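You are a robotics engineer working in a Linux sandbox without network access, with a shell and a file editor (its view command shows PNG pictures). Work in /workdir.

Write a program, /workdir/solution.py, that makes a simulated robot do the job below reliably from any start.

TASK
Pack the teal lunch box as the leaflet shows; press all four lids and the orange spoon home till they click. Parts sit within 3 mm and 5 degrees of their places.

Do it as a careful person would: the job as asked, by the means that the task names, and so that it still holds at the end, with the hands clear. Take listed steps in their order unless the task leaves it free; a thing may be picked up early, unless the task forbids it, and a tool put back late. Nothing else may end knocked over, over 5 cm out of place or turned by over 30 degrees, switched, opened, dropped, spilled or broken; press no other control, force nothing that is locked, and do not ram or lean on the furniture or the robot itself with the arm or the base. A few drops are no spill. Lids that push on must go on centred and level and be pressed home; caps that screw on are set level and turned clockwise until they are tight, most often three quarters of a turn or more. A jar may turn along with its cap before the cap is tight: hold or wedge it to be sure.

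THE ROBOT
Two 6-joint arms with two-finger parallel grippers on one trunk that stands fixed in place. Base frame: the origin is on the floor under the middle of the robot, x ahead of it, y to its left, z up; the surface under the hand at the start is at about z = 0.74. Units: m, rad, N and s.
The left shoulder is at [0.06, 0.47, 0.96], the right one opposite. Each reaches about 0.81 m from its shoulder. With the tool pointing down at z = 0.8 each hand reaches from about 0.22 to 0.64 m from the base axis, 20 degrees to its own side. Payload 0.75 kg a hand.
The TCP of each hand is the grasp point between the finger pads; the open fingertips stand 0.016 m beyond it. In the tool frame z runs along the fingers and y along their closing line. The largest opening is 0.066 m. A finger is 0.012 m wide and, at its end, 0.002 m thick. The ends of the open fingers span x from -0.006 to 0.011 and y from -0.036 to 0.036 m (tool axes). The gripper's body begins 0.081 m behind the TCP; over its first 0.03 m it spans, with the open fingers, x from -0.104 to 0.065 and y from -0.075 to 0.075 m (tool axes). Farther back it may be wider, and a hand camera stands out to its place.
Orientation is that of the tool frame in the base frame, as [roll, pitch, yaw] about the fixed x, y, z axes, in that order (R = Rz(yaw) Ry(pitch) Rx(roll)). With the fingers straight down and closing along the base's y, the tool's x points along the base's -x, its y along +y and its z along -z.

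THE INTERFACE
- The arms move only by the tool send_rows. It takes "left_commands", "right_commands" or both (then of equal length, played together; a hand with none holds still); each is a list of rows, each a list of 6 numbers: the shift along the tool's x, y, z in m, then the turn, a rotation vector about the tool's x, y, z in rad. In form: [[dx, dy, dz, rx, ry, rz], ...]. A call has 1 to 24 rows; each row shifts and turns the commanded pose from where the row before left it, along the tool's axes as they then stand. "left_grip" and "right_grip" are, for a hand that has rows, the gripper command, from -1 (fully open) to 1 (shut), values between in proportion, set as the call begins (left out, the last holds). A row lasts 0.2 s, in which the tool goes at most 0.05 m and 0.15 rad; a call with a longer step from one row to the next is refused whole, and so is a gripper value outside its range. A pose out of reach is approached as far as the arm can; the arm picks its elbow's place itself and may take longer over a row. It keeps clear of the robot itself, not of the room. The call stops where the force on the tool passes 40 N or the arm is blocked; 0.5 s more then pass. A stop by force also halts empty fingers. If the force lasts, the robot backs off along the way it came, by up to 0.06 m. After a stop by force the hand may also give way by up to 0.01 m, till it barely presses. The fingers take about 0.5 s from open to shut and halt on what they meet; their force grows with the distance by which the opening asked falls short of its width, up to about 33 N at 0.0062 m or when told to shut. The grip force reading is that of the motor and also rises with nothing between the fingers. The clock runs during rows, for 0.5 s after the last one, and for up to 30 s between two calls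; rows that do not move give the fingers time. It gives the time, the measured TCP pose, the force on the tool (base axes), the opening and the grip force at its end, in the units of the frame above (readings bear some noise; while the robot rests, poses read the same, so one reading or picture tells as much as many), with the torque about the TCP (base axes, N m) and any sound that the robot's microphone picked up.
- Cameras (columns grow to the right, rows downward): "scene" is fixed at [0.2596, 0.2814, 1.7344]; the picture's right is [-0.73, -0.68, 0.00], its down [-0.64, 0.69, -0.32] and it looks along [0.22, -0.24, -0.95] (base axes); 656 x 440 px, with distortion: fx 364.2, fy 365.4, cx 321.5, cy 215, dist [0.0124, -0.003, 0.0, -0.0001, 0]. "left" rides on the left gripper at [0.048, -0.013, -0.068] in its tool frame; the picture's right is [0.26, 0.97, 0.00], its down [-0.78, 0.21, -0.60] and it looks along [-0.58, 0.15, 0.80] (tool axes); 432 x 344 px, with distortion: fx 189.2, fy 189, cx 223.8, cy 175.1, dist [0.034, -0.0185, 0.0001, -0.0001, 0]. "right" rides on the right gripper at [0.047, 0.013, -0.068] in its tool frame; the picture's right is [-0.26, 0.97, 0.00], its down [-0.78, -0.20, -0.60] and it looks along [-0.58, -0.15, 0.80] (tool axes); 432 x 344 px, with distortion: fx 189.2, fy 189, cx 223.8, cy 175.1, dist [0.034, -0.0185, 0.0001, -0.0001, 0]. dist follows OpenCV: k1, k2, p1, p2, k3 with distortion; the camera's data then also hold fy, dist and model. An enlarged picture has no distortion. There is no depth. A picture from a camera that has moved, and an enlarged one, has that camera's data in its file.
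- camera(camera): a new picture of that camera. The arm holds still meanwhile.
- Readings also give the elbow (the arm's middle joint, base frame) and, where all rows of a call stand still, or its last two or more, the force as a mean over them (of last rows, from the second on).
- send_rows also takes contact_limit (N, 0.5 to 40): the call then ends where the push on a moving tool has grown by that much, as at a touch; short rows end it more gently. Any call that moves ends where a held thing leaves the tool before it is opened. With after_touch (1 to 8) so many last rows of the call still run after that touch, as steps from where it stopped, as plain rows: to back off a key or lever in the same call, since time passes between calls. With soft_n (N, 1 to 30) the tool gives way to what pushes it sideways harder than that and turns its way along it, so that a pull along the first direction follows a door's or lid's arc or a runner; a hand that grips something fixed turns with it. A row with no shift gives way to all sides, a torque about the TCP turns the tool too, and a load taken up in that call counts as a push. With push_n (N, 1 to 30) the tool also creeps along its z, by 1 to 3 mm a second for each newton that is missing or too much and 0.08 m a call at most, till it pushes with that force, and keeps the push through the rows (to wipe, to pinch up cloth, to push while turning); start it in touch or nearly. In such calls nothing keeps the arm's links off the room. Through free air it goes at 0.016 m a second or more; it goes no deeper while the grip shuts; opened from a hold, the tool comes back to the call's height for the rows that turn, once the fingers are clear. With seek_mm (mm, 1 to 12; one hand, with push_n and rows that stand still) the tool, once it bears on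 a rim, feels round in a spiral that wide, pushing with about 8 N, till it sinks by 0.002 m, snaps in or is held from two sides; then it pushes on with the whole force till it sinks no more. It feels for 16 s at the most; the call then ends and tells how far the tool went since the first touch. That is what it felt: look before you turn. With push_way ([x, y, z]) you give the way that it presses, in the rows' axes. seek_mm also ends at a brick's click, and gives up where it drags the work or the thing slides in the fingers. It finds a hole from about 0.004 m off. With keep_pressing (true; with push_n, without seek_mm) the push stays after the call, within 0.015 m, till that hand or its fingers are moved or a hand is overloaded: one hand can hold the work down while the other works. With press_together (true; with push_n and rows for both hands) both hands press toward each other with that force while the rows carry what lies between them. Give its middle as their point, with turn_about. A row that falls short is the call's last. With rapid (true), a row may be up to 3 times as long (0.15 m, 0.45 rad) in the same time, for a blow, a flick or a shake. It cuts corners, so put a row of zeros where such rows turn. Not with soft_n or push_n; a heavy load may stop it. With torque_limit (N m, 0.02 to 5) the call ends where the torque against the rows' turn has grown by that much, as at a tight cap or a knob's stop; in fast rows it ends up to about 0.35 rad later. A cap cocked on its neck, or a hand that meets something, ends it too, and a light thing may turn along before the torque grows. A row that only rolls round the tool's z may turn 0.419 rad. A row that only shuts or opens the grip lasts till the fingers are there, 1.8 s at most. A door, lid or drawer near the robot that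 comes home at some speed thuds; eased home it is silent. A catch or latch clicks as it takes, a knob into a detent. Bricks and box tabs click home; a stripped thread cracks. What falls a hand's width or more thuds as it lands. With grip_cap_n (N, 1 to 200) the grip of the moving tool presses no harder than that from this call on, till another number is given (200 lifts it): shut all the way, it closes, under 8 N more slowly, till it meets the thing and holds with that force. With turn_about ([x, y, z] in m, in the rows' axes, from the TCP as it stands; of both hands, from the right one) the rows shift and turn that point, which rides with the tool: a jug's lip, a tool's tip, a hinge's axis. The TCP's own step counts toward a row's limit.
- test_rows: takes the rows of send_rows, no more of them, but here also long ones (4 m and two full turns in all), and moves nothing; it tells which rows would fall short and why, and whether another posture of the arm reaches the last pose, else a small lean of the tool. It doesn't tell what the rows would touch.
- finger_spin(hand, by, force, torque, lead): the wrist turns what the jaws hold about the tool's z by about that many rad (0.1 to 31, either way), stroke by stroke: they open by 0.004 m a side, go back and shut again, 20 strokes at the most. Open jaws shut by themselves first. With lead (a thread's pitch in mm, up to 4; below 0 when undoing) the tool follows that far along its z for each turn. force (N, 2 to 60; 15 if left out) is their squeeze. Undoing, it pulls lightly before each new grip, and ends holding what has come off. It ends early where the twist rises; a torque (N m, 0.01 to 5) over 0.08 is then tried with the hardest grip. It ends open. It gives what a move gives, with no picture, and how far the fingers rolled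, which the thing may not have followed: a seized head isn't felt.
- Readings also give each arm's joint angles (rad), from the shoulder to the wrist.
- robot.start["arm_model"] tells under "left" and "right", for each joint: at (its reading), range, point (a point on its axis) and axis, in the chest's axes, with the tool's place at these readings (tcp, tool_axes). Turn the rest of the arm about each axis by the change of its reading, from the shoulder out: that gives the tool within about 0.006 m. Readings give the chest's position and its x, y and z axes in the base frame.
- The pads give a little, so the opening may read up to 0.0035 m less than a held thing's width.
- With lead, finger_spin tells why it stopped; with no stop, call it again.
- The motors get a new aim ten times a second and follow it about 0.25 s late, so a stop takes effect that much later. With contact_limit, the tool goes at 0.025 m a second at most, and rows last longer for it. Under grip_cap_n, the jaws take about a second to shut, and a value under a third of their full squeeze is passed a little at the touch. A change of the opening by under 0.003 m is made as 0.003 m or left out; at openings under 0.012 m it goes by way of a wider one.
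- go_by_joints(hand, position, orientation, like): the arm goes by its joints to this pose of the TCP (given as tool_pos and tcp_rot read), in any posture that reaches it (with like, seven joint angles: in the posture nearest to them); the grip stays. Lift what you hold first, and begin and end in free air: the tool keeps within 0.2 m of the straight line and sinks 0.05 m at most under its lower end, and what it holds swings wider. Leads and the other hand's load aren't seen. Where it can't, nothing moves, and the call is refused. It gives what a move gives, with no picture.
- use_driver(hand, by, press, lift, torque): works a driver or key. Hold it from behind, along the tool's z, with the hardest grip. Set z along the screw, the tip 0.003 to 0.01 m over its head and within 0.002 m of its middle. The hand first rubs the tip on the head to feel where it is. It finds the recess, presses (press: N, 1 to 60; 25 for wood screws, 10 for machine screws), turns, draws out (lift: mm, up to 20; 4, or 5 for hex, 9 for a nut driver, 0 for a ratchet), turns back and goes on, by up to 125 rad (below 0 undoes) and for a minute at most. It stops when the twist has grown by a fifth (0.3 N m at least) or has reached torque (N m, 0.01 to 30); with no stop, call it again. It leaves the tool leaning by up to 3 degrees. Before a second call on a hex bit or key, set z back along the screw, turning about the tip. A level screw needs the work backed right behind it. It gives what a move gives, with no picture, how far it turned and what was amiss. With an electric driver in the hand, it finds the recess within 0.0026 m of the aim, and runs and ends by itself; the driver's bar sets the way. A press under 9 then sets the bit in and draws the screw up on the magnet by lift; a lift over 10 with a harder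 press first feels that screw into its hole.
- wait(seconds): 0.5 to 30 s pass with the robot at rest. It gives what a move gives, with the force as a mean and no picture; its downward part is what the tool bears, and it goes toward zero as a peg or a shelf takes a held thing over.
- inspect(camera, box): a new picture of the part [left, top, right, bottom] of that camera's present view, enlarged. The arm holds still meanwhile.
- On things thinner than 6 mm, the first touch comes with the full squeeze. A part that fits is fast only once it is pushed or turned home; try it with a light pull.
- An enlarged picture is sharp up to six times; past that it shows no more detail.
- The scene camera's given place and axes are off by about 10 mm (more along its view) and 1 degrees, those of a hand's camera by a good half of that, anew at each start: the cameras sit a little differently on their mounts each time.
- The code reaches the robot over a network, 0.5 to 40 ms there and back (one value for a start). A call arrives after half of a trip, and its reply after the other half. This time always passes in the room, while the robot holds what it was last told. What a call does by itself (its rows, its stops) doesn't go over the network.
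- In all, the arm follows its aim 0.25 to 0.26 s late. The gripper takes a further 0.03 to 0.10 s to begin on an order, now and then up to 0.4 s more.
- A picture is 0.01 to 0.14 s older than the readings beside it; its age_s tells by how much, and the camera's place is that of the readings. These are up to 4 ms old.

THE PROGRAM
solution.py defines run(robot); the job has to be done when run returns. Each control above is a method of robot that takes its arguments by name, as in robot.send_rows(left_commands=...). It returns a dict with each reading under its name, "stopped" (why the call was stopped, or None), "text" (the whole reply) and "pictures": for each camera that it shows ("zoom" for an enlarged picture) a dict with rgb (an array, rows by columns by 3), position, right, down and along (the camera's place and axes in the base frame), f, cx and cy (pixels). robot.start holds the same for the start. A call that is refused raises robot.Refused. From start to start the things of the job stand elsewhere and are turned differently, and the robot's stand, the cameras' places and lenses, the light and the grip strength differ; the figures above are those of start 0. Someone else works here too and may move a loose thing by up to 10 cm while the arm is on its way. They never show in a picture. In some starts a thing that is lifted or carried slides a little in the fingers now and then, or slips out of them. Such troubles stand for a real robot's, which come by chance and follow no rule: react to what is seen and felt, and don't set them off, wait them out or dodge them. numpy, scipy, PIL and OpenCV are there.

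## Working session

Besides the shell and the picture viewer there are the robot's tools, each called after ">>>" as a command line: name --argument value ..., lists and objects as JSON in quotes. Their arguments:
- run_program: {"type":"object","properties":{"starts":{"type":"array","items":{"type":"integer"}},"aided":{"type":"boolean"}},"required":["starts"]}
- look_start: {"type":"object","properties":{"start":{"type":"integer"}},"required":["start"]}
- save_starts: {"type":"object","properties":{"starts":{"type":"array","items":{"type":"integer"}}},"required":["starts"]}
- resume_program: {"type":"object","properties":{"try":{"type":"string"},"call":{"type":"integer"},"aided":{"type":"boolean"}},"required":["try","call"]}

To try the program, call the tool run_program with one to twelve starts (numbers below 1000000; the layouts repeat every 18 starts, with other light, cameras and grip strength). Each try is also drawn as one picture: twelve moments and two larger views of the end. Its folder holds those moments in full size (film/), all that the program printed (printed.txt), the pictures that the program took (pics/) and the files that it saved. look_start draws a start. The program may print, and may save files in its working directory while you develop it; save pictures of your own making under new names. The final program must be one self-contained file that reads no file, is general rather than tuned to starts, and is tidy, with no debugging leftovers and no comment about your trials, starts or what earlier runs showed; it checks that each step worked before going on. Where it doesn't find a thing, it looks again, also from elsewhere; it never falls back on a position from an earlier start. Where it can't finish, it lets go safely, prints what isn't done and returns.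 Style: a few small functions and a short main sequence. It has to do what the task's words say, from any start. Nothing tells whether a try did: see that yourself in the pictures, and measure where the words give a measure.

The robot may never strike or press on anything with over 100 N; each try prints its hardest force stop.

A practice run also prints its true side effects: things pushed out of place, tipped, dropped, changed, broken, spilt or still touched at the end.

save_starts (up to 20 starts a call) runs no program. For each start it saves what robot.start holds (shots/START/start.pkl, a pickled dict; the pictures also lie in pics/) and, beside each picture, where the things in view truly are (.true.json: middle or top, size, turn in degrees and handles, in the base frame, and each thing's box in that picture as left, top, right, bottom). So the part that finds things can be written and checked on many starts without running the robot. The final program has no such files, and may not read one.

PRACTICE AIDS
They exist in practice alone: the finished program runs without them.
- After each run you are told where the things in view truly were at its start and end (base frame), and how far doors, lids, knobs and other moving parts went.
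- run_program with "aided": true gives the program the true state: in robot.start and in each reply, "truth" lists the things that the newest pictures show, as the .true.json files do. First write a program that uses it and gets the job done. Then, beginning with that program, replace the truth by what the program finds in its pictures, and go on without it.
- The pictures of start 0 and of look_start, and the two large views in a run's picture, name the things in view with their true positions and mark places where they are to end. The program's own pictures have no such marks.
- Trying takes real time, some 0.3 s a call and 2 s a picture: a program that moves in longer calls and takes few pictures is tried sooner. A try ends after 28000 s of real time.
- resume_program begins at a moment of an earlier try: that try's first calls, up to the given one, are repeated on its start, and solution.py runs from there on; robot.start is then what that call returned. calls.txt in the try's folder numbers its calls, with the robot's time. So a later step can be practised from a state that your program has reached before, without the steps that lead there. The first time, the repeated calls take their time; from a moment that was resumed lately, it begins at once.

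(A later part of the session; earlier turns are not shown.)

View /workdir/pics/a.png

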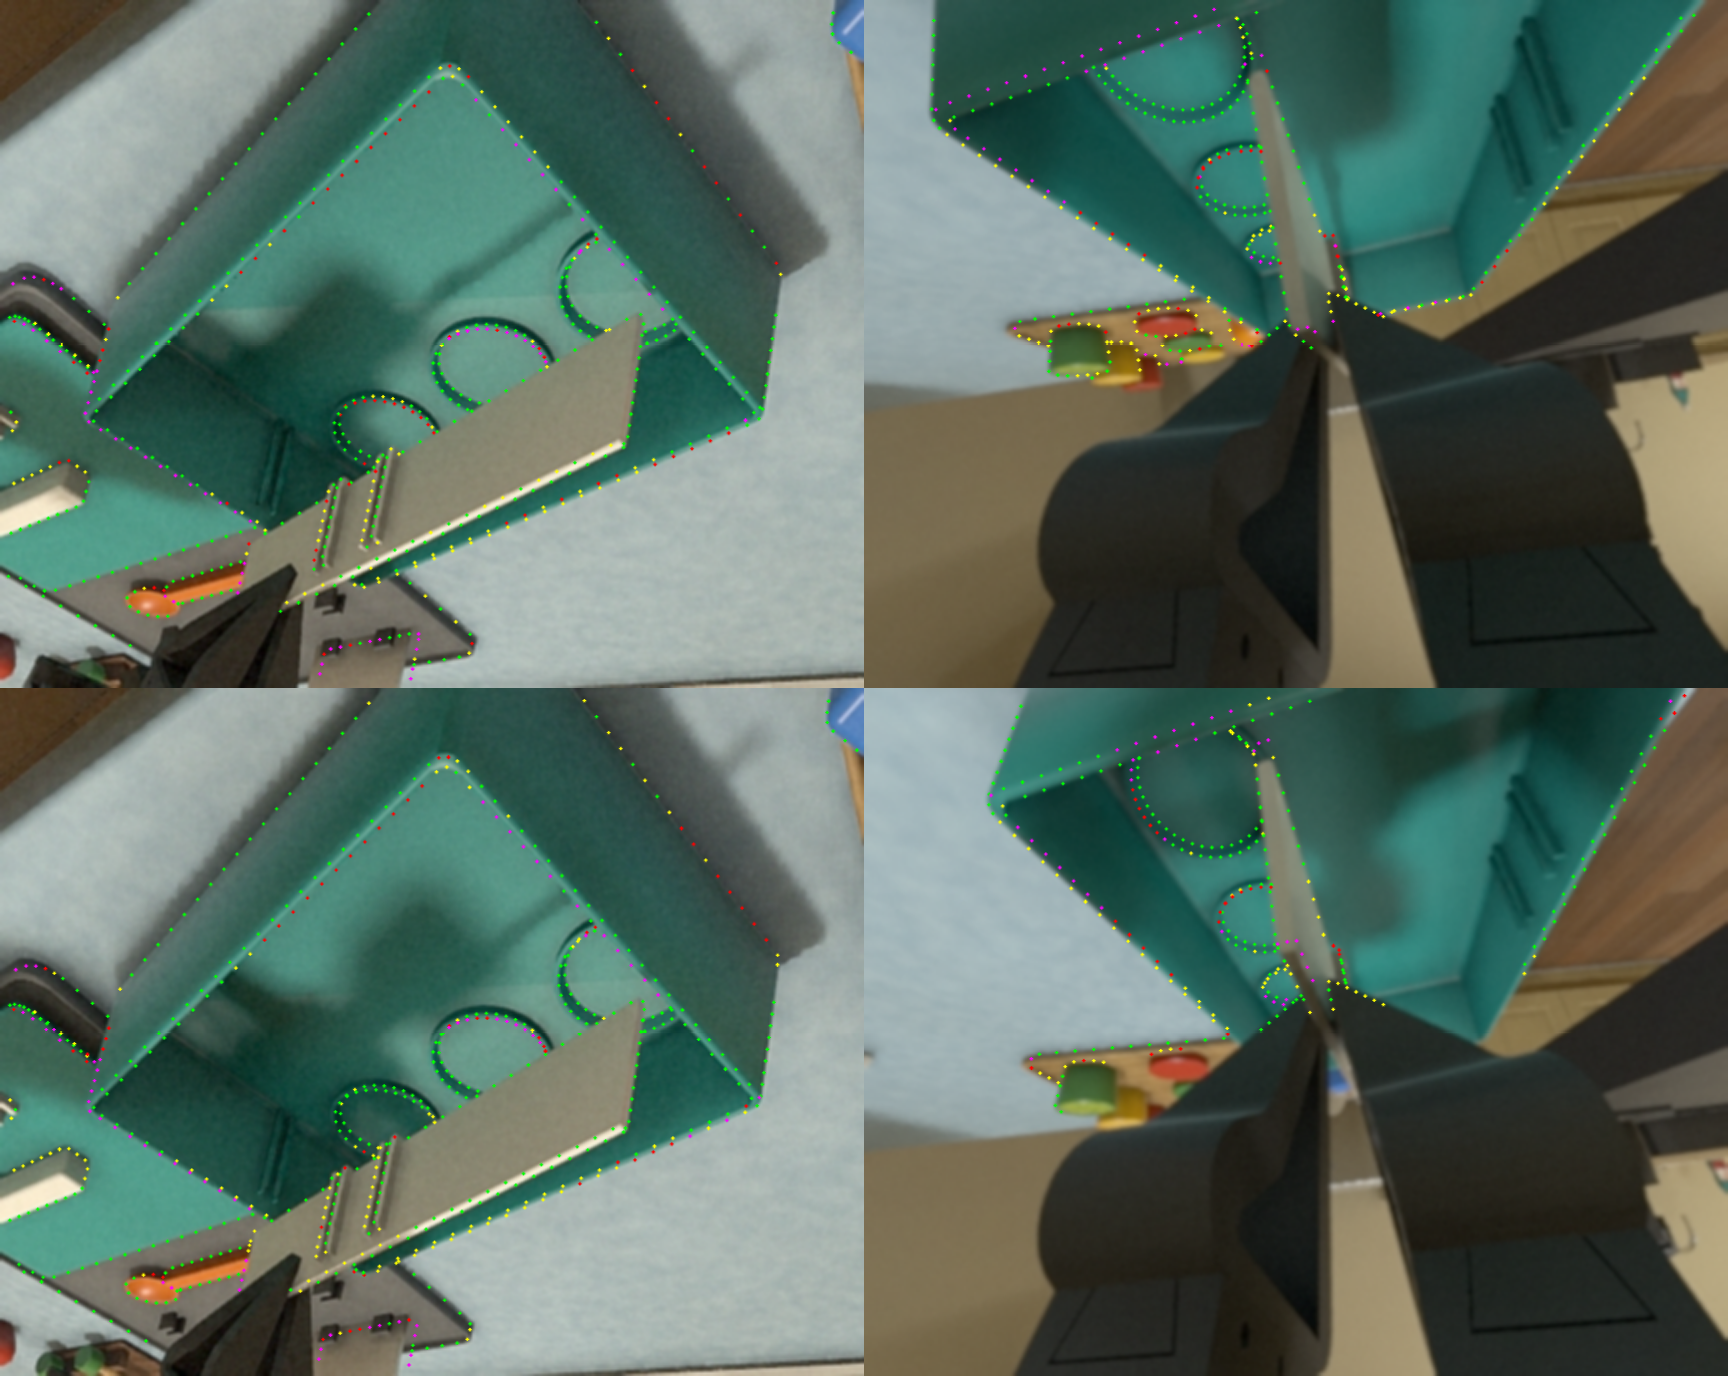

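```bash
cd /workdir && wc -l src/*.py && cat src/10_basics.py src/20_shapes.py src/30_vision.py
```

```text
  124 src/10_basics.py
  207 src/20_shapes.py
  287 src/30_vision.py
  394 src/40_arm.py
  198 src/50_bench.py
  180 src/60_plan.py
  400 src/70_work.py
  102 src/80_jobs.py
   36 src/90_main.py
 1928 total
"""Packs the teal lunch box as its leaflet shows.

The hand cameras fit the outlines of known shapes to their pictures. This keeps one map of all things and tells where
each hand truly is in it. One hand fetches a part and puts it in while the other one watches.
"""
from collections import namedtuple
from contextlib import suppress
from dataclasses import astuple, dataclass, replace
from itertools import combinations, product, takewhile

import cv2
import numpy as np
from scipy.spatial import ConvexHull
from scipy.spatial.transform import Rotation

MM = 0.001
DEG = np.pi / 180
TABLE = 0.74
inv = np.linalg.inv
norm = np.linalg.norm


class Trouble(Exception):
    """A step did not work."""


class BadHold(Trouble):
    """A thing has to be set down and taken anew."""


# ---------------------------------------------------------------- poses

def turn(vector):
    return cv2.Rodrigues(np.array(vector, float))[0]


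def about_x(angle):
    return turn((angle, 0, 0))


def about_y(angle):
    return turn((0, angle, 0))


def about_z(angle):
    return turn((0, 0, angle))


def pose(position=(0, 0, 0), rotation=np.eye(3)):
    matrix = np.eye(4)
    matrix[:3, :3], matrix[:3, 3] = rotation, position
    return matrix


def flat(x, y, z, yaw=0.0):
    return pose((x, y, z), about_z(yaw))


def raised(matrix, height):
    return pose((0, 0, height)) @ matrix


def at(x=0, y=0, z=0, yaw=0, tilt=0):
    """A pose given in mm and degrees."""
    return pose(np.array([x, y, z]) * MM, about_z(yaw * DEG) @ about_y(tilt * DEG))


def about(point, rotation):
    return pose(point - rotation @ point, rotation)


def yaw_of(matrix):
    return np.arctan2(matrix[1, 0] - matrix[0, 1], matrix[0, 0] + matrix[1, 1])


def wrap(angle, period=2 * np.pi):
    return (angle + period / 2) % period - period / 2


def apply(matrix, points):
    return np.asarray(points) @ matrix[:3, :3].T + matrix[:3, 3]


def apply_each(matrices, points):
    return points @ matrices[..., :3, :3].swapaxes(-1, -2) + matrices[..., None, :3, 3]


def offset(a, b):
    """Shift and turn, in the outer axes, that lead from pose a to pose b."""
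    return np.concatenate([b[:3, 3] - a[:3, 3], Rotation.from_matrix(b[:3, :3] @ a[:3, :3].T).as_rotvec()])


def moved(a, step):
    return pose(a[:3, 3] + step[:3], turn(step[3:]) @ a[:3, :3])


def spread(*values):
    """Three lengths in mm and three angles in degrees, in m and rad."""
    return np.array(values, float) * np.repeat([MM, DEG], 3)


def grid(reaches, steps):
    """Points about the origin, so far along each axis and so far apart."""
    axes = [np.arange(-(reach // step), reach // step + 1) * step for reach, step in np.broadcast(reaches, steps)]
    return np.stack(np.meshgrid(*axes), -1).reshape(-1, len(axes))


class Frame:
    """A pose, in the room or in a parent frame."""

    found = True

    def __init__(self, local, parent=None):
        self.local, self.parent = local, parent

    @property
    def pose(self):
        return self.local if self.parent is None else self.parent.pose @ self.local

    def chain(self):
        return [self] + (self.parent.chain() if self.parent else [])

    def attach(self, parent):
        self.local, self.parent = (inv(parent.pose) @ self.pose if parent else self.pose), parent


# ---------------------------------------------------------------- shapes, in mm from the middle of a thing's foot

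class Piece:
    """A convex solid. If it has a colour, its outline is looked for, from the height floor up.

    Within its halo, the edges of other things can't be told from its own.
    """

    def __init__(self, points, colour=None, solid=True, floor=-np.inf, halo=0):
        self.points, self.colour, self.floor, self.halo = np.vstack(points) * MM, colour, floor * MM, halo * MM
        self.middle = (self.points.min(0) + self.points.max(0)) / 2
        self.radius = norm(self.points - self.middle, axis=1).max()
        self.planes = np.unique(ConvexHull(self.points).equations.round(7), axis=0) if solid else None

    def edges(self, spacing):
        """Points along the solid's edges, and across its faces."""
        pairs = {tuple(sorted(pair)) for face in ConvexHull(self.points).simplices for pair in combinations(face, 2)}
        return np.vstack([np.linspace(a, b, int(norm(b - a) / spacing) + 2) for a, b in self.points[list(pairs)]])

    def cut(self, depths):
        """Its part in front of a plane, given how far its points lie before that."""
        front, back = depths > 0, depths <= 0
        share = (depths[front, None] / (depths[front, None] - depths[back]))[..., None]
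        crossings = self.points[front, None] * (1 - share) + self.points[back] * share
        return np.vstack([self.points[front], crossings.reshape(-1, 3)])

    def corners(self, pixels):
        return cv2.convexHull(pixels.astype(np.float32), returnPoints=False)[:, 0]

    def hides(self, eye, points, foreign):
        rays = points - eye
        hidden = norm(np.cross(rays, self.middle - eye), axis=1) < (self.radius + self.halo) * norm(rays, axis=1)
        normals = self.planes[:, :3]
        slope = rays[hidden] @ normals.T + 1e-12
        crossing = -(normals @ eye + self.planes[:, 3] + 0.3 * MM - self.halo * foreign[hidden, None]) / slope
        hidden[hidden] = np.where(slope < 0, crossing, 0).max(1) < np.where(slope > 0, crossing, 1).min(1).clip(max=1)
        return hidden


class Line(Piece):
    """A closed edge, with its colour on the left as seen from above."""

    def __init__(self, points, colour):
        super().__init__(points, colour, solid=False)

    def cut(self, depths):
        ahead, deeper = np.roll(self.points, -1, 0), np.roll(depths, -1)
        crossings = self.points + (ahead - self.points) * (depths / (depths - deeper + 1e-12))[:, None]
        return np.stack([self.points, crossings], 1)[np.c_[depths > 0, depths * deeper < 0]]

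    def corners(self, pixels):
        return np.arange(len(pixels))[::-1]


class Face(Line):
    """The rim of a face, which shows only from the front."""

    def corners(self, pixels):
        return super().corners(pixels)[:None if cv2.contourArea(pixels.astype(np.float32), oriented=True) < 0 else 1]


class Space(Piece):
    """Room to be kept out of, which hides nothing."""

    def hides(self, eye, points, foreign):
        return np.zeros(len(points), bool)


class Body(Frame):
    """A thing. It looks the same after a turn by period degrees; if ends is 2, only details tell one end from the other.

    A thin one may lean, or hang high, in what holds it.
    """

    def __init__(self, name, pieces, period=360, ends=1, thin=False):
        super().__init__(np.eye(4))
        self.askew = spread(0, 0, 1.5, 2.5, 2.5, 0) * thin
        self.clarity = 0  # how well it showed when it was last looked for
        self.name, self.pieces, self.period, self.ends, self.found = name, pieces, period * DEG, ends, False
        self.symmetries = np.array([at(yaw=yaw) for yaw in range(0, 360, period)])
        self.points = np.vstack([piece.points for piece in pieces])
        self.radius = norm(self.points[:, :2], axis=1).max()
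        self.middle = np.array([0, 0, self.points[:, 2].max() / 2])

    def resembles(self, other):
        """Whether both are round and of one colour."""
        return max(self.period, other.period) < 90 * DEG and self.pieces[0].colour == other.pieces[0].colour


def circle(radius, z, x=0, y=0):
    angles = np.arange(48) * np.pi / 24
    return np.c_[x + radius * np.cos(angles), y + radius * np.sin(angles), np.full(48, z)]


def rounded(length, width, radius, z):
    angles = (np.arange(4)[:, None] + np.linspace(0, 1, 4)).ravel() * np.pi / 2
    centres = np.repeat([(1, 1), (-1, 1), (-1, -1), (1, -1)], 4, axis=0) * (length / 2 - radius, width / 2 - radius)
    return np.c_[centres + radius * np.c_[np.cos(angles), np.sin(angles)], np.full(16, z)]


def slab(length, width, radius, *levels):
    """A rounded block; each level is a height and how far the sides stand in there."""
    return [rounded(length - 2 * inset, width - 2 * inset, max(radius - inset, 0.1), z) for z, inset in levels]


def lathe(*levels):
    return [circle(radius, z) for z, radius in levels]


def block(xs, ys, zs):
    return list(product(xs, ys, zs))


def box_shape():
    pieces = [Piece(slab(228, 158, 5.6, (1, 0), (57.8, 0.2)), "teal", solid=False, floor=15),
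              Line(rounded(227.6, 157.6, 5.4, 57.8), "bright"), Line(rounded(222.4, 152.4, 2.8, 57.8)[::-1], "bright"),
              Line(rounded(222.4, 152.4, 2.8, 57.8)[::-1], "lit"), Line(rounded(227.6, 157.6, 5.4, 0.5), "any"),
              Piece(block((-111, 111), (-76, 76), (0, 4)))]
    for side in (1, -1):
        pieces += [Piece(block([111 * side], (-77, 77), (0, 57.8)) + block([113.8 * side], (-74, 74), (0, 57.8))),
                   Piece(block((-112, 112), [76 * side], (0, 57.8)) + block((-109, 109), [78.8 * side], (0, 57.8))),
                   Piece(block((107 * side, 111 * side), (8, 17), (4, 50))),
                   Piece(block((17.5 + 16 * side, 26.5 + 16 * side), (-76, -72), (4, 50)))]
    return pieces + [Line(circle(r, z, x, 45), "any") for x in (-70, 0, 70) for r, z in ((23.25, 4.3), (25.06, 8.1))]


def divider_shape(length, ribs=()):
    half = length / 2
    top = [(-half, -1.5, 46), (half, -1.5, 46), (half, 1.5, 46), (-half, 1.5, 46)]
    return ([Piece(block((-half, half), (-1.5, 1.5), (0, 46)), "cream"), Line(top, "bright")]
            + [Piece(block((x - 1, x + 1), (-5.5, -1), (0, 39)), "any") for x in ribs])


def box_lid_shape():
    clips = [block((30 * end, 38 * end), (-50 + 6.3 * side, -50 + 9.3 * side), (9, 17.6)) for end in (1, -1) for side in (1, -1)]
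    return [Piece(slab(232, 162, 7.7, (6, 0.5), (6.5, 0), (8.5, 0), (9, 0.5)), "teal", halo=2.5),
            Line(rounded(231.4, 161.4, 7.4, 8.7), "bright"), Line(rounded(231.6, 161.6, 7.5, 6.2), "bright"),
            Piece(slab(222, 152, 4, (0, 2), (2, 0), (6, 0))), Line(rounded(220, 150, 4, 1), "any"),
            Piece(slab(89.7, 16.1, 2.5, (9, 0), (25, 0), (26.4, 0.6), (27, 2)), "cream"),
            Piece(block((-50.4, -47), (-59, -41), (9, 16.3)), "cream")] + [Piece(clip, "cream") for clip in clips]


def spoon_shape():
    bowl = np.vstack(lathe((0, 4), (1.5, 8.2), (4, 11.7), (7.5, 14.9), (9.3, 16))) * (1.36, 1, 1) + (45.3, 0, 0)
    return [Piece(block((-66.6, 25), (-5.9, 5.9), (0.2, 9.8)), "orange"), Piece(bowl, "orange")]


def pot_shape(colour):
    return [Piece(lathe((0, 21.2), (1.2, 22.4), (39.3, 25), (40, 24.4)), colour)]


def pot_lid_shape(colour):
    return [Piece(lathe((0, 28.5), (10, 28.5), (11, 27.5)), colour)]


def burrito_shape():
    """A roll of rounded square section with flat ends. Only its upper part looks silver; the rest mirrors what is around it."""
    unit, turned = circle(1, 0)[:, [2, 0, 1]], (-1, -1, 1)
    square = np.sign(unit) * np.abs(unit) ** 0.72 * (0, 17.7, 18.2)
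    rim = 0.83 * square + (49.7, 0, 18)
    half = np.vstack([square + (39.5, 0, 18), rim, (52.9, 0, 18)])
    silver = np.vstack([radius * unit + (x, 0, 21) for x, radius in ((43, 15), (48, 13), (50, 9))])
    return [Space([half, half * turned], "any"), Face([rim], "any"), Face([rim * turned], "any"),
            Piece([silver, silver * turned], "foil")]


def ice_shape():
    return [Piece(slab(72, 20, 3, (0, 3), (0.9, 0.9), (3, 0), (42, 0), (44.1, 0.9), (45, 3)), "blue")]


def mandarin_shape():
    return [Piece(lathe(*zip((0, 2, 6, 12, 18, 25, 31, 35, 37), (12, 18, 22.6, 24.85, 25, 24.2, 21.5, 16, 10))), "orange")]


def tray_shape(width, colour):
    rims = [block((side * width / 2, side * (width / 2 - 6)), (-168, 168), (0, 11)) for side in (1, -1)]
    rims += [block((4 - width / 2, width / 2 - 4), (side * 172, side * 166), (0, 11)) for side in (1, -1)]
    side, floor = slab(width, 344, 14, (1, 0), (9, 0)), slab(width, 344, 14, (0, 0), (4, 0))
    return [Piece(side, colour, solid=False), Piece(floor), *map(Space, rims)]


def surroundings_shape(width, inward):
    """Around a tray whose y leads away from the robot: the table's edge, the leaflet behind it, and others' things beside it."""
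    along = (-inward * (width / 2 + 200), inward * (width / 2 + 300))
    blocks = [block(along, (-400, -205), (0, 3)), block((along[0], -inward * (width / 2 + 40)), (-172, 210), (0, 60))]
    return [Space(corners) for corners in blocks + [block(along, (207 + 20 * k, 400), (0, 60 + 60 * k)) for k in range(4)]]


def finger_section(side, behind):
    """The corners of a finger so far behind its tip, in the tool's axes and with the fingers shut."""
    return block((-1.04 - 0.34 * behind, 8.6 + 0.206 * behind),
                 (side * (0.1 + 0.088 * behind), side * (1.6 + 0.43 * behind)), [16 - behind])


def finger_shape(side):
    return [Piece(finger_section(side, 0) + finger_section(side, 34), "dark"),
            Piece(block((-15, 18), (side * 1, side * 19), [-16]) + block((-33, 30), (side * 2, side * 28), (-34, -66)))]


def forearm_shape():
    return [Piece(block((-45, 45), (-45, 45), (-40, 340)))]


def palm_shape():
    return [Piece(block((-104, 65), (-75, 75), (-130, -81))), Piece(block((-45, 45), (-45, 45), (-260, -130)))]


# ---------------------------------------------------------------- fitting shapes to pictures

HUES = {  # each colour's range, as a stretch in the plane of warmth and greenness
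    "green": (0.2 + 0.55j, 0.95 + 0.68j), "red": (0.85 - 0.28j, 2.1 - 0.4j), "yellow": (1.35 + 0.45j, 2.6 + 0.95j),
    "orange": (1.35 + 0.14j, 2.6 + 0.3j), "wood": (0.6 + 0.08j, 1.1 + 0.15j), "foil": (0.02j, 0.3 + 0.05j),
}
FOIL_GRAIN = 2 * MM  # how ragged the edge of crumpled foil looks
DETAILS = "any", "lit"  # the colours of faint edges, which are looked for only once the rest fits
CHANCE = np.random.default_rng(0)

Outline = namedtuple("Outline", "body piece points normals grain")


def likeness(rgb, colour):
    """A measure that is higher by one or more on a thing of this colour than beside it."""
    red, green, blue = np.moveaxis(np.log(rgb + 8), -1, 0)
    if colour in ("bright", "lit"):
        return 8 * green
    if colour == "dark":
        return -3 * np.maximum(red, np.maximum(green, blue))
    if colour == "teal":
        return 4.5 * np.minimum(green - red, 0.6)
    if colour == "blue":
        return 5 * np.minimum(blue - green, 0.4)
    if colour == "cream":
        return 2.5 * red + 5 * np.minimum(red - blue, 0.45)
    start, end = HUES[colour]
    hue = red - blue + 1j * (green - (red + blue) / 2) - start
    return -2 * np.log(np.abs(hue - (hue / (end - start)).real.clip(0, 1) * (end - start)) + 0.15)


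class Picture:
    """An undistorted picture and the frame of the camera that took it."""

    def __init__(self, data, camera):
        self.rgb = cv2.GaussianBlur(data["rgb"].astype(np.float32), (0, 0), 0.7)
        self.f, self.centre, self.camera = data["f"], np.array([data["cx"], data["cy"]]), camera
        self.size = np.array(self.rgb.shape[1::-1])
        self.maps = {}

    def project(self, points):
        local = apply(inv(self.camera.pose), points)
        depth = np.maximum(local[..., 2], 5 * MM)
        return local[..., :2] / depth[..., None] * self.f + self.centre, depth

    def contains(self, pixels):
        return ((pixels > 3) & (pixels < self.size - 4)).all(-1)

    def likeness(self, colour, x, y):
        if colour not in self.maps:
            self.maps[colour] = likeness(self.rgb, colour).astype(np.float32).ravel()
        column, row = (np.clip(value + 0.5, 0, size - 1).astype(np.int32) for value, size in zip((x, y), self.size))
        return self.maps[colour].take(row * self.size[0] + column)


def outline(picture, body, piece, spacing):
    """Points along a piece's outline, in the body's frame, with their outward normals in the picture."""
    place = body.pose
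    points = piece.cut(apply(inv(picture.camera.pose) @ place, piece.points)[:, 2] - 25 * MM)
    if len(points) < 3:
        return Outline(body, piece, points[:0], points[:0, :2], 1)
    pixels, depth = picture.project(apply(place, points))
    first = piece.corners(pixels)
    second = np.roll(first, -1)
    steps = pixels[second] - pixels[first]
    lengths = norm(steps, axis=1).clip(1e-9, 3000)
    lengths *= np.sqrt(50 / lengths).clip(0.5, 1)  # a long edge tells little more than a short one
    ends = np.cumsum(lengths)
    along = np.arange(spacing / 2, ends[-1], spacing)
    side = np.searchsorted(ends, along)
    a, b, share = first[side], second[side], 1 - (ends[side] - along) / lengths[side]
    share = (share * depth[a] / (share * depth[a] + (1 - share) * depth[b]))[:, None]
    normals = steps[side][:, ::-1] * (1, -1) / norm(steps[side], axis=1)[:, None]
    grain = max(1, FOIL_GRAIN * picture.f / depth.mean()) if piece.colour == "foil" else 1
    samples = (1 - share) * points[a] + share * points[b]
    keep = samples[:, 2] > piece.floor
    if piece.colour in ("bright", "lit"):  # a top is brighter than its wall where that is in sight, and elsewhere may be lit
        rays, ways = samples - apply(inv(place), picture.camera.pose[:3, 3]), points[b] - points[a]
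        keep = (np.cross(ways, rays)[:, 2] < -0.1 * norm(ways, axis=1) * norm(rays, axis=1)) == (piece.colour == "bright")
    return Outline(body, piece, samples[keep], normals[keep], grain)


def trace(picture, bodies, scene, fine=False, spacing=5, crop=True):
    """The outlines of bodies, as far as the scene leaves them in sight."""
    lines = [outline(picture, body, piece, spacing) for body in bodies for piece in body.pieces
             if piece.colour and (fine or piece.colour not in DETAILS)]
    world = np.vstack([np.zeros((0, 3))] + [apply(line.body.pose, line.points) for line in lines])
    seen = picture.contains(picture.project(world)[0]) | (not crop)
    owners = np.array([id(line.body) for line in lines for _ in line.points])
    for body in scene:
        back = inv(body.pose)
        eye, local = apply(back, picture.camera.pose[:3, 3]), apply(back, world)
        for piece in body.pieces:
            if piece.planes is not None:
                seen[seen] = ~piece.hides(eye, local[seen], owners[seen] != id(body))
    keeps = np.split(seen, np.cumsum([len(line.points) for line in lines]))
    return [line._replace(points=line.points[keep], normals=line.normals[keep]) for line, keep in zip(lines, keeps) if keep.any()]


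def tint(picture, body):
    """How much the inside of a body's outline speaks for or against it by its colour, from about -1 to 1."""
    piece = body.pieces[-1]
    x, y = picture.project(apply(body.pose, 0.7 * piece.points + 0.3 * piece.middle))[0].T
    return picture.likeness(piece.colour, x, y).mean() - 2.5 if piece.colour in HUES else 0


def contrast(picture, lines, shifts, margin, count):
    """For each shift of the lines, the share of about count of their points that lie within margin of a fitting edge."""
    back = inv(picture.camera.pose)
    every = max(1, sum(len(line.points) for line in lines) // count)
    total, used, first = np.zeros(len(shifts)), 0, 0
    for line in lines:
        points, normals = line.points[first::every], line.normals[first::every].astype(np.float32)
        first = (first - len(line.points)) % every
        local = apply(back @ line.body.pose, points).astype(np.float32)
        x, y, z = (a[:, None] + b for a, b in zip((shifts @ back[:3, :3].T).astype(np.float32).T, local.T))
        scale = np.float32(picture.f) / np.maximum(z, 0.02)
        x, y = x * scale + np.float32(picture.centre[0]), y * scale + np.float32(picture.centre[1])
        dx, dy = normals.T * np.float32(margin * line.grain)
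        inside, outside = (picture.likeness(line.piece.colour, x + k * dx, y + k * dy) for k in (-1, 1))
        total, used = total + np.clip(inside - outside, -0.3, 1).sum(1), used + len(points)
    return total / max(used, 1)


def best_shifts(sights, shifts, margin, usual=np.inf):
    """The shifts that lay lines best on pictures, with their scores, best first. A sight is a picture, lines and a sign."""
    def score(width, count):
        sizes = [np.sqrt(sum(len(line.points) for line in lines)) for _, lines, _ in sights]
        shares = sum(size * contrast(picture, lines, sign * shifts, width, count + 2 * len(lines))
                     for size, (picture, lines, sign) in zip(sizes, sights))
        return shares / max(sum(sizes), 1) - 0.03 * (norm(shifts, axis=1) / usual) ** 2
    shifts = shifts[np.argsort(-score(margin, 12))[:60 + len(shifts) // 30]]
    scores = (score(margin, 130) + 0.3 * score(margin / 2, 130)) / 1.3
    order = np.argsort(-scores)
    return shifts[order], scores[order]


def find_edges(picture, line, reach):
    """For each point of a line, how many pixels outside it the three likeliest edges lie, and how clear they are (0 to 1)."""
    pixels, normals = picture.project(apply(line.body.pose, line.points))[0], line.normals * line.grain
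    steps = np.arange(-reach - 3.5, reach + 3.6, 0.5)
    ray = pixels[:, None] + steps[:, None] * normals[:, None]
    profile = sum(cv2.remap(picture.rgb, (ray + aside * normals[:, None, ::-1] * (1, -1)).astype(np.float32), None,
                            cv2.INTER_LINEAR, borderMode=cv2.BORDER_REPLICATE) for aside in (-1.5, 0, 1.5)) / 3
    slope = norm(profile[:, 8:-4] - profile[:, 4:-8], axis=2) / (profile[:, 6:-6].max(2) + 40)
    fall = np.ones_like(slope)
    if line.piece.colour != "any":
        like = likeness(profile, line.piece.colour)
        fall = np.clip(like[:, 2:-10] - like[:, 10:-2], 0, 1)
        if line.piece.colour == "foil":
            slope = np.maximum(like[:, 4:-8] - like[:, 8:-4], 0) / 6
    low, top, high, fall = slope[:, :-2], slope[:, 1:-1], slope[:, 2:], fall[:, 1:-1]
    clarity = np.minimum(top / 0.1, 1) * np.clip(2 * fall - 0.3, 0, 1)
    clarity *= (top >= low) & (top > high) & (clarity > 0.3)
    shifts = steps[7:-7] + 0.25 * np.clip((high - low) / np.maximum(2 * top - low - high, 1e-6), -1, 1)
    best = np.argsort(-clarity * np.sqrt(top) * np.exp(-0.5 * (steps[7:-7] / reach) ** 2))[:, :3]
    return np.take_along_axis(shifts, best, 1), np.take_along_axis(clarity, best, 1)


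def sensitivity(picture, line):
    """By how many pixels a line's points move outward as they shift and turn about the origin."""
    world, normals = apply(line.body.pose, line.points), line.normals / line.grain
    pixels, depth = picture.project(world)
    slope = np.c_[normals * picture.f, -((pixels - picture.centre) * normals).sum(1)] / depth[:, None]
    slope = slope @ picture.camera.pose[:3, :3].T
    return np.c_[slope, np.cross(world, slope)]


def lever(frame):
    """The shift and turn about the origin that a small step of a frame amounts to."""
    axes = frame.parent.pose[:3, :3] if frame.parent else np.eye(3)
    return np.block([[axes, np.cross(frame.pose[:3, 3], axes, axis=0)], [np.zeros((3, 3)), axes]])


@dataclass
class Match:
    """How an outline agrees with pictures: the hits among the count of its main points, and the same with its details."""
    hits: int = 0
    count: int = 0
    all_hits: int = 0
    all_count: int = 0

    def __add__(self, other):
        return Match(*np.add(astuple(self), astuple(other)))

    @property
    def share(self):
        return max(self.hits / (self.count + 4), 0.9 * self.all_hits / (self.all_count + 4))

    @property
    def merit(self):
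        return 1.5 * self.all_hits - 0.5 * self.all_count


def total(matches, bodies):
    return sum((matches[body] for body in bodies if body in matches), Match())


class Guess:
    """Frames that may be moved, each with how far off its present pose may be. Steps count in these spreads."""

    def __init__(self, spreads):
        self.frames, self.spreads = list(spreads), np.array(list(spreads.values()))
        self.poses = self.present()

    def offsets(self):
        steps = [offset(first, frame.local) for first, frame in zip(self.poses, self.frames)]
        return (steps / np.maximum(self.spreads, 1e-9) * (self.spreads > 0)).ravel()

    def slopes(self, sights):
        """By how many pixels the points of lines in pictures move outward with each step."""
        levers = [lever(frame) * spreads for frame, spreads in zip(self.frames, self.spreads)]
        return np.vstack([sensitivity(picture, line) @ np.hstack([
            ((frame in line.body.chain()) - (frame in picture.camera.chain())) * matrix
            for frame, matrix in zip(self.frames, levers)]) for picture, line in sights])

    def move(self, steps):
        for frame, step in zip(self.frames, steps.reshape(-1, 6) * self.spreads):
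            frame.local = moved(frame.local, step)

    def present(self):
        return [frame.local for frame in self.frames]

    def restore(self, poses):
        for frame, local in zip(self.frames, poses):
            frame.local = local

    def undo(self):
        self.restore(self.poses)


def surprise(offsets):
    """How many points on edges it takes to make such offsets believable. Large ones do happen, as when a thing slips."""
    return 8 * np.log1p(offsets ** 2 / 4).sum(-1)


def settle(slopes, edges, clarity, offsets, trials, scales):
    """Draws each trial step toward the edges that are near it. Gives the best one, and its stiffness."""
    for scale in scales:
        misses = edges - (trials @ slopes.T)[..., None]
        weights = clarity / (1 + (misses / scale) ** 2) ** 2 / max(1, scale) ** 2
        weights *= weights == weights.max(-1, keepdims=True)
        springs = 1.5 / (1 + (offsets + trials) ** 2 / 4)
        stiffness = (slopes.T * weights.sum(-1)[:, None]) @ slopes + springs[:, None] * np.eye(len(offsets))
        pull = (weights * misses).sum(-1) @ slopes - springs * (offsets + trials)
        trials = trials + np.linalg.solve(stiffness, pull[..., None])[..., 0]
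    gains = (clarity / (1 + (edges - (trials @ slopes.T)[..., None]) ** 2)).max(-1).sum(-1)
    best = (gains - surprise(offsets + trials)).argmax()
    return trials[best], stiffness[best]


def search(slopes, edges, clarity, offsets, scales, leaps):
    """The step that lays most points on edges. In a leap, points that lie on none are tried on those around them."""
    step, stiffness = settle(slopes, edges, clarity, offsets, np.zeros((1, len(offsets))), scales)
    for _ in range(leaps):
        misses = edges - (slopes @ step)[:, None]
        ways = np.linalg.solve(stiffness, slopes.T).T
        play = (ways * slopes).sum(1, keepdims=True) + 0.001
        odds = np.cumsum(clarity * np.sqrt(play.clip(max=4)) * ((np.abs(misses) < 1.3) * clarity == 0).all(1, keepdims=True))
        rows, which = np.unravel_index(np.searchsorted(odds, odds[-1] * CHANCE.random(24)), edges.shape)
        ways = ways[rows] / play[rows] * misses[rows, which, None]
        step, stiffness = settle(slopes, edges, clarity, offsets, step + np.vstack([0 * step, ways]), (3, 2, 1.4, 1))
    return step


def fit(pictures, bodies, scene, guess, rounds=((6, 0), (4, 0), (2, 0), (2, 0))):
    """Moves the frames of a guess till the bodies fit the pictures, and tells how well each body then matches.

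    Each round has a reach in pixels and a number of leaps.
    """
    matches = {body: Match() for body in bodies}
    for reach, leaps in rounds:
        sights = [(picture, line) for picture in pictures for line in trace(picture, bodies, scene, fine=reach <= 10)]
        if not sights:
            return matches
        edges, clarity = map(np.vstack, zip(*(find_edges(*sight, reach) for sight in sights)))
        slopes, offsets = guess.slopes(sights), guess.offsets()
        step, used = -offsets, slopes.any(0)
        step[used] = search(slopes[:, used], edges, clarity, offsets[used], min(reach, 8) * np.array([0.6, 0.4, 0.3]), leaps)
        guess.move(step)
    hits = ((np.abs(edges - (slopes @ step)[:, None]) < 1.3) & (clarity > 0)).any(1)
    for (_, line), good in zip(sights, np.split(hits, np.cumsum([len(line.points) for _, line in sights]))):
        main = line.piece.colour not in DETAILS
        matches[line.body] += Match(main * good.sum(), main * len(good), good.sum(), len(good))
    return matches
```

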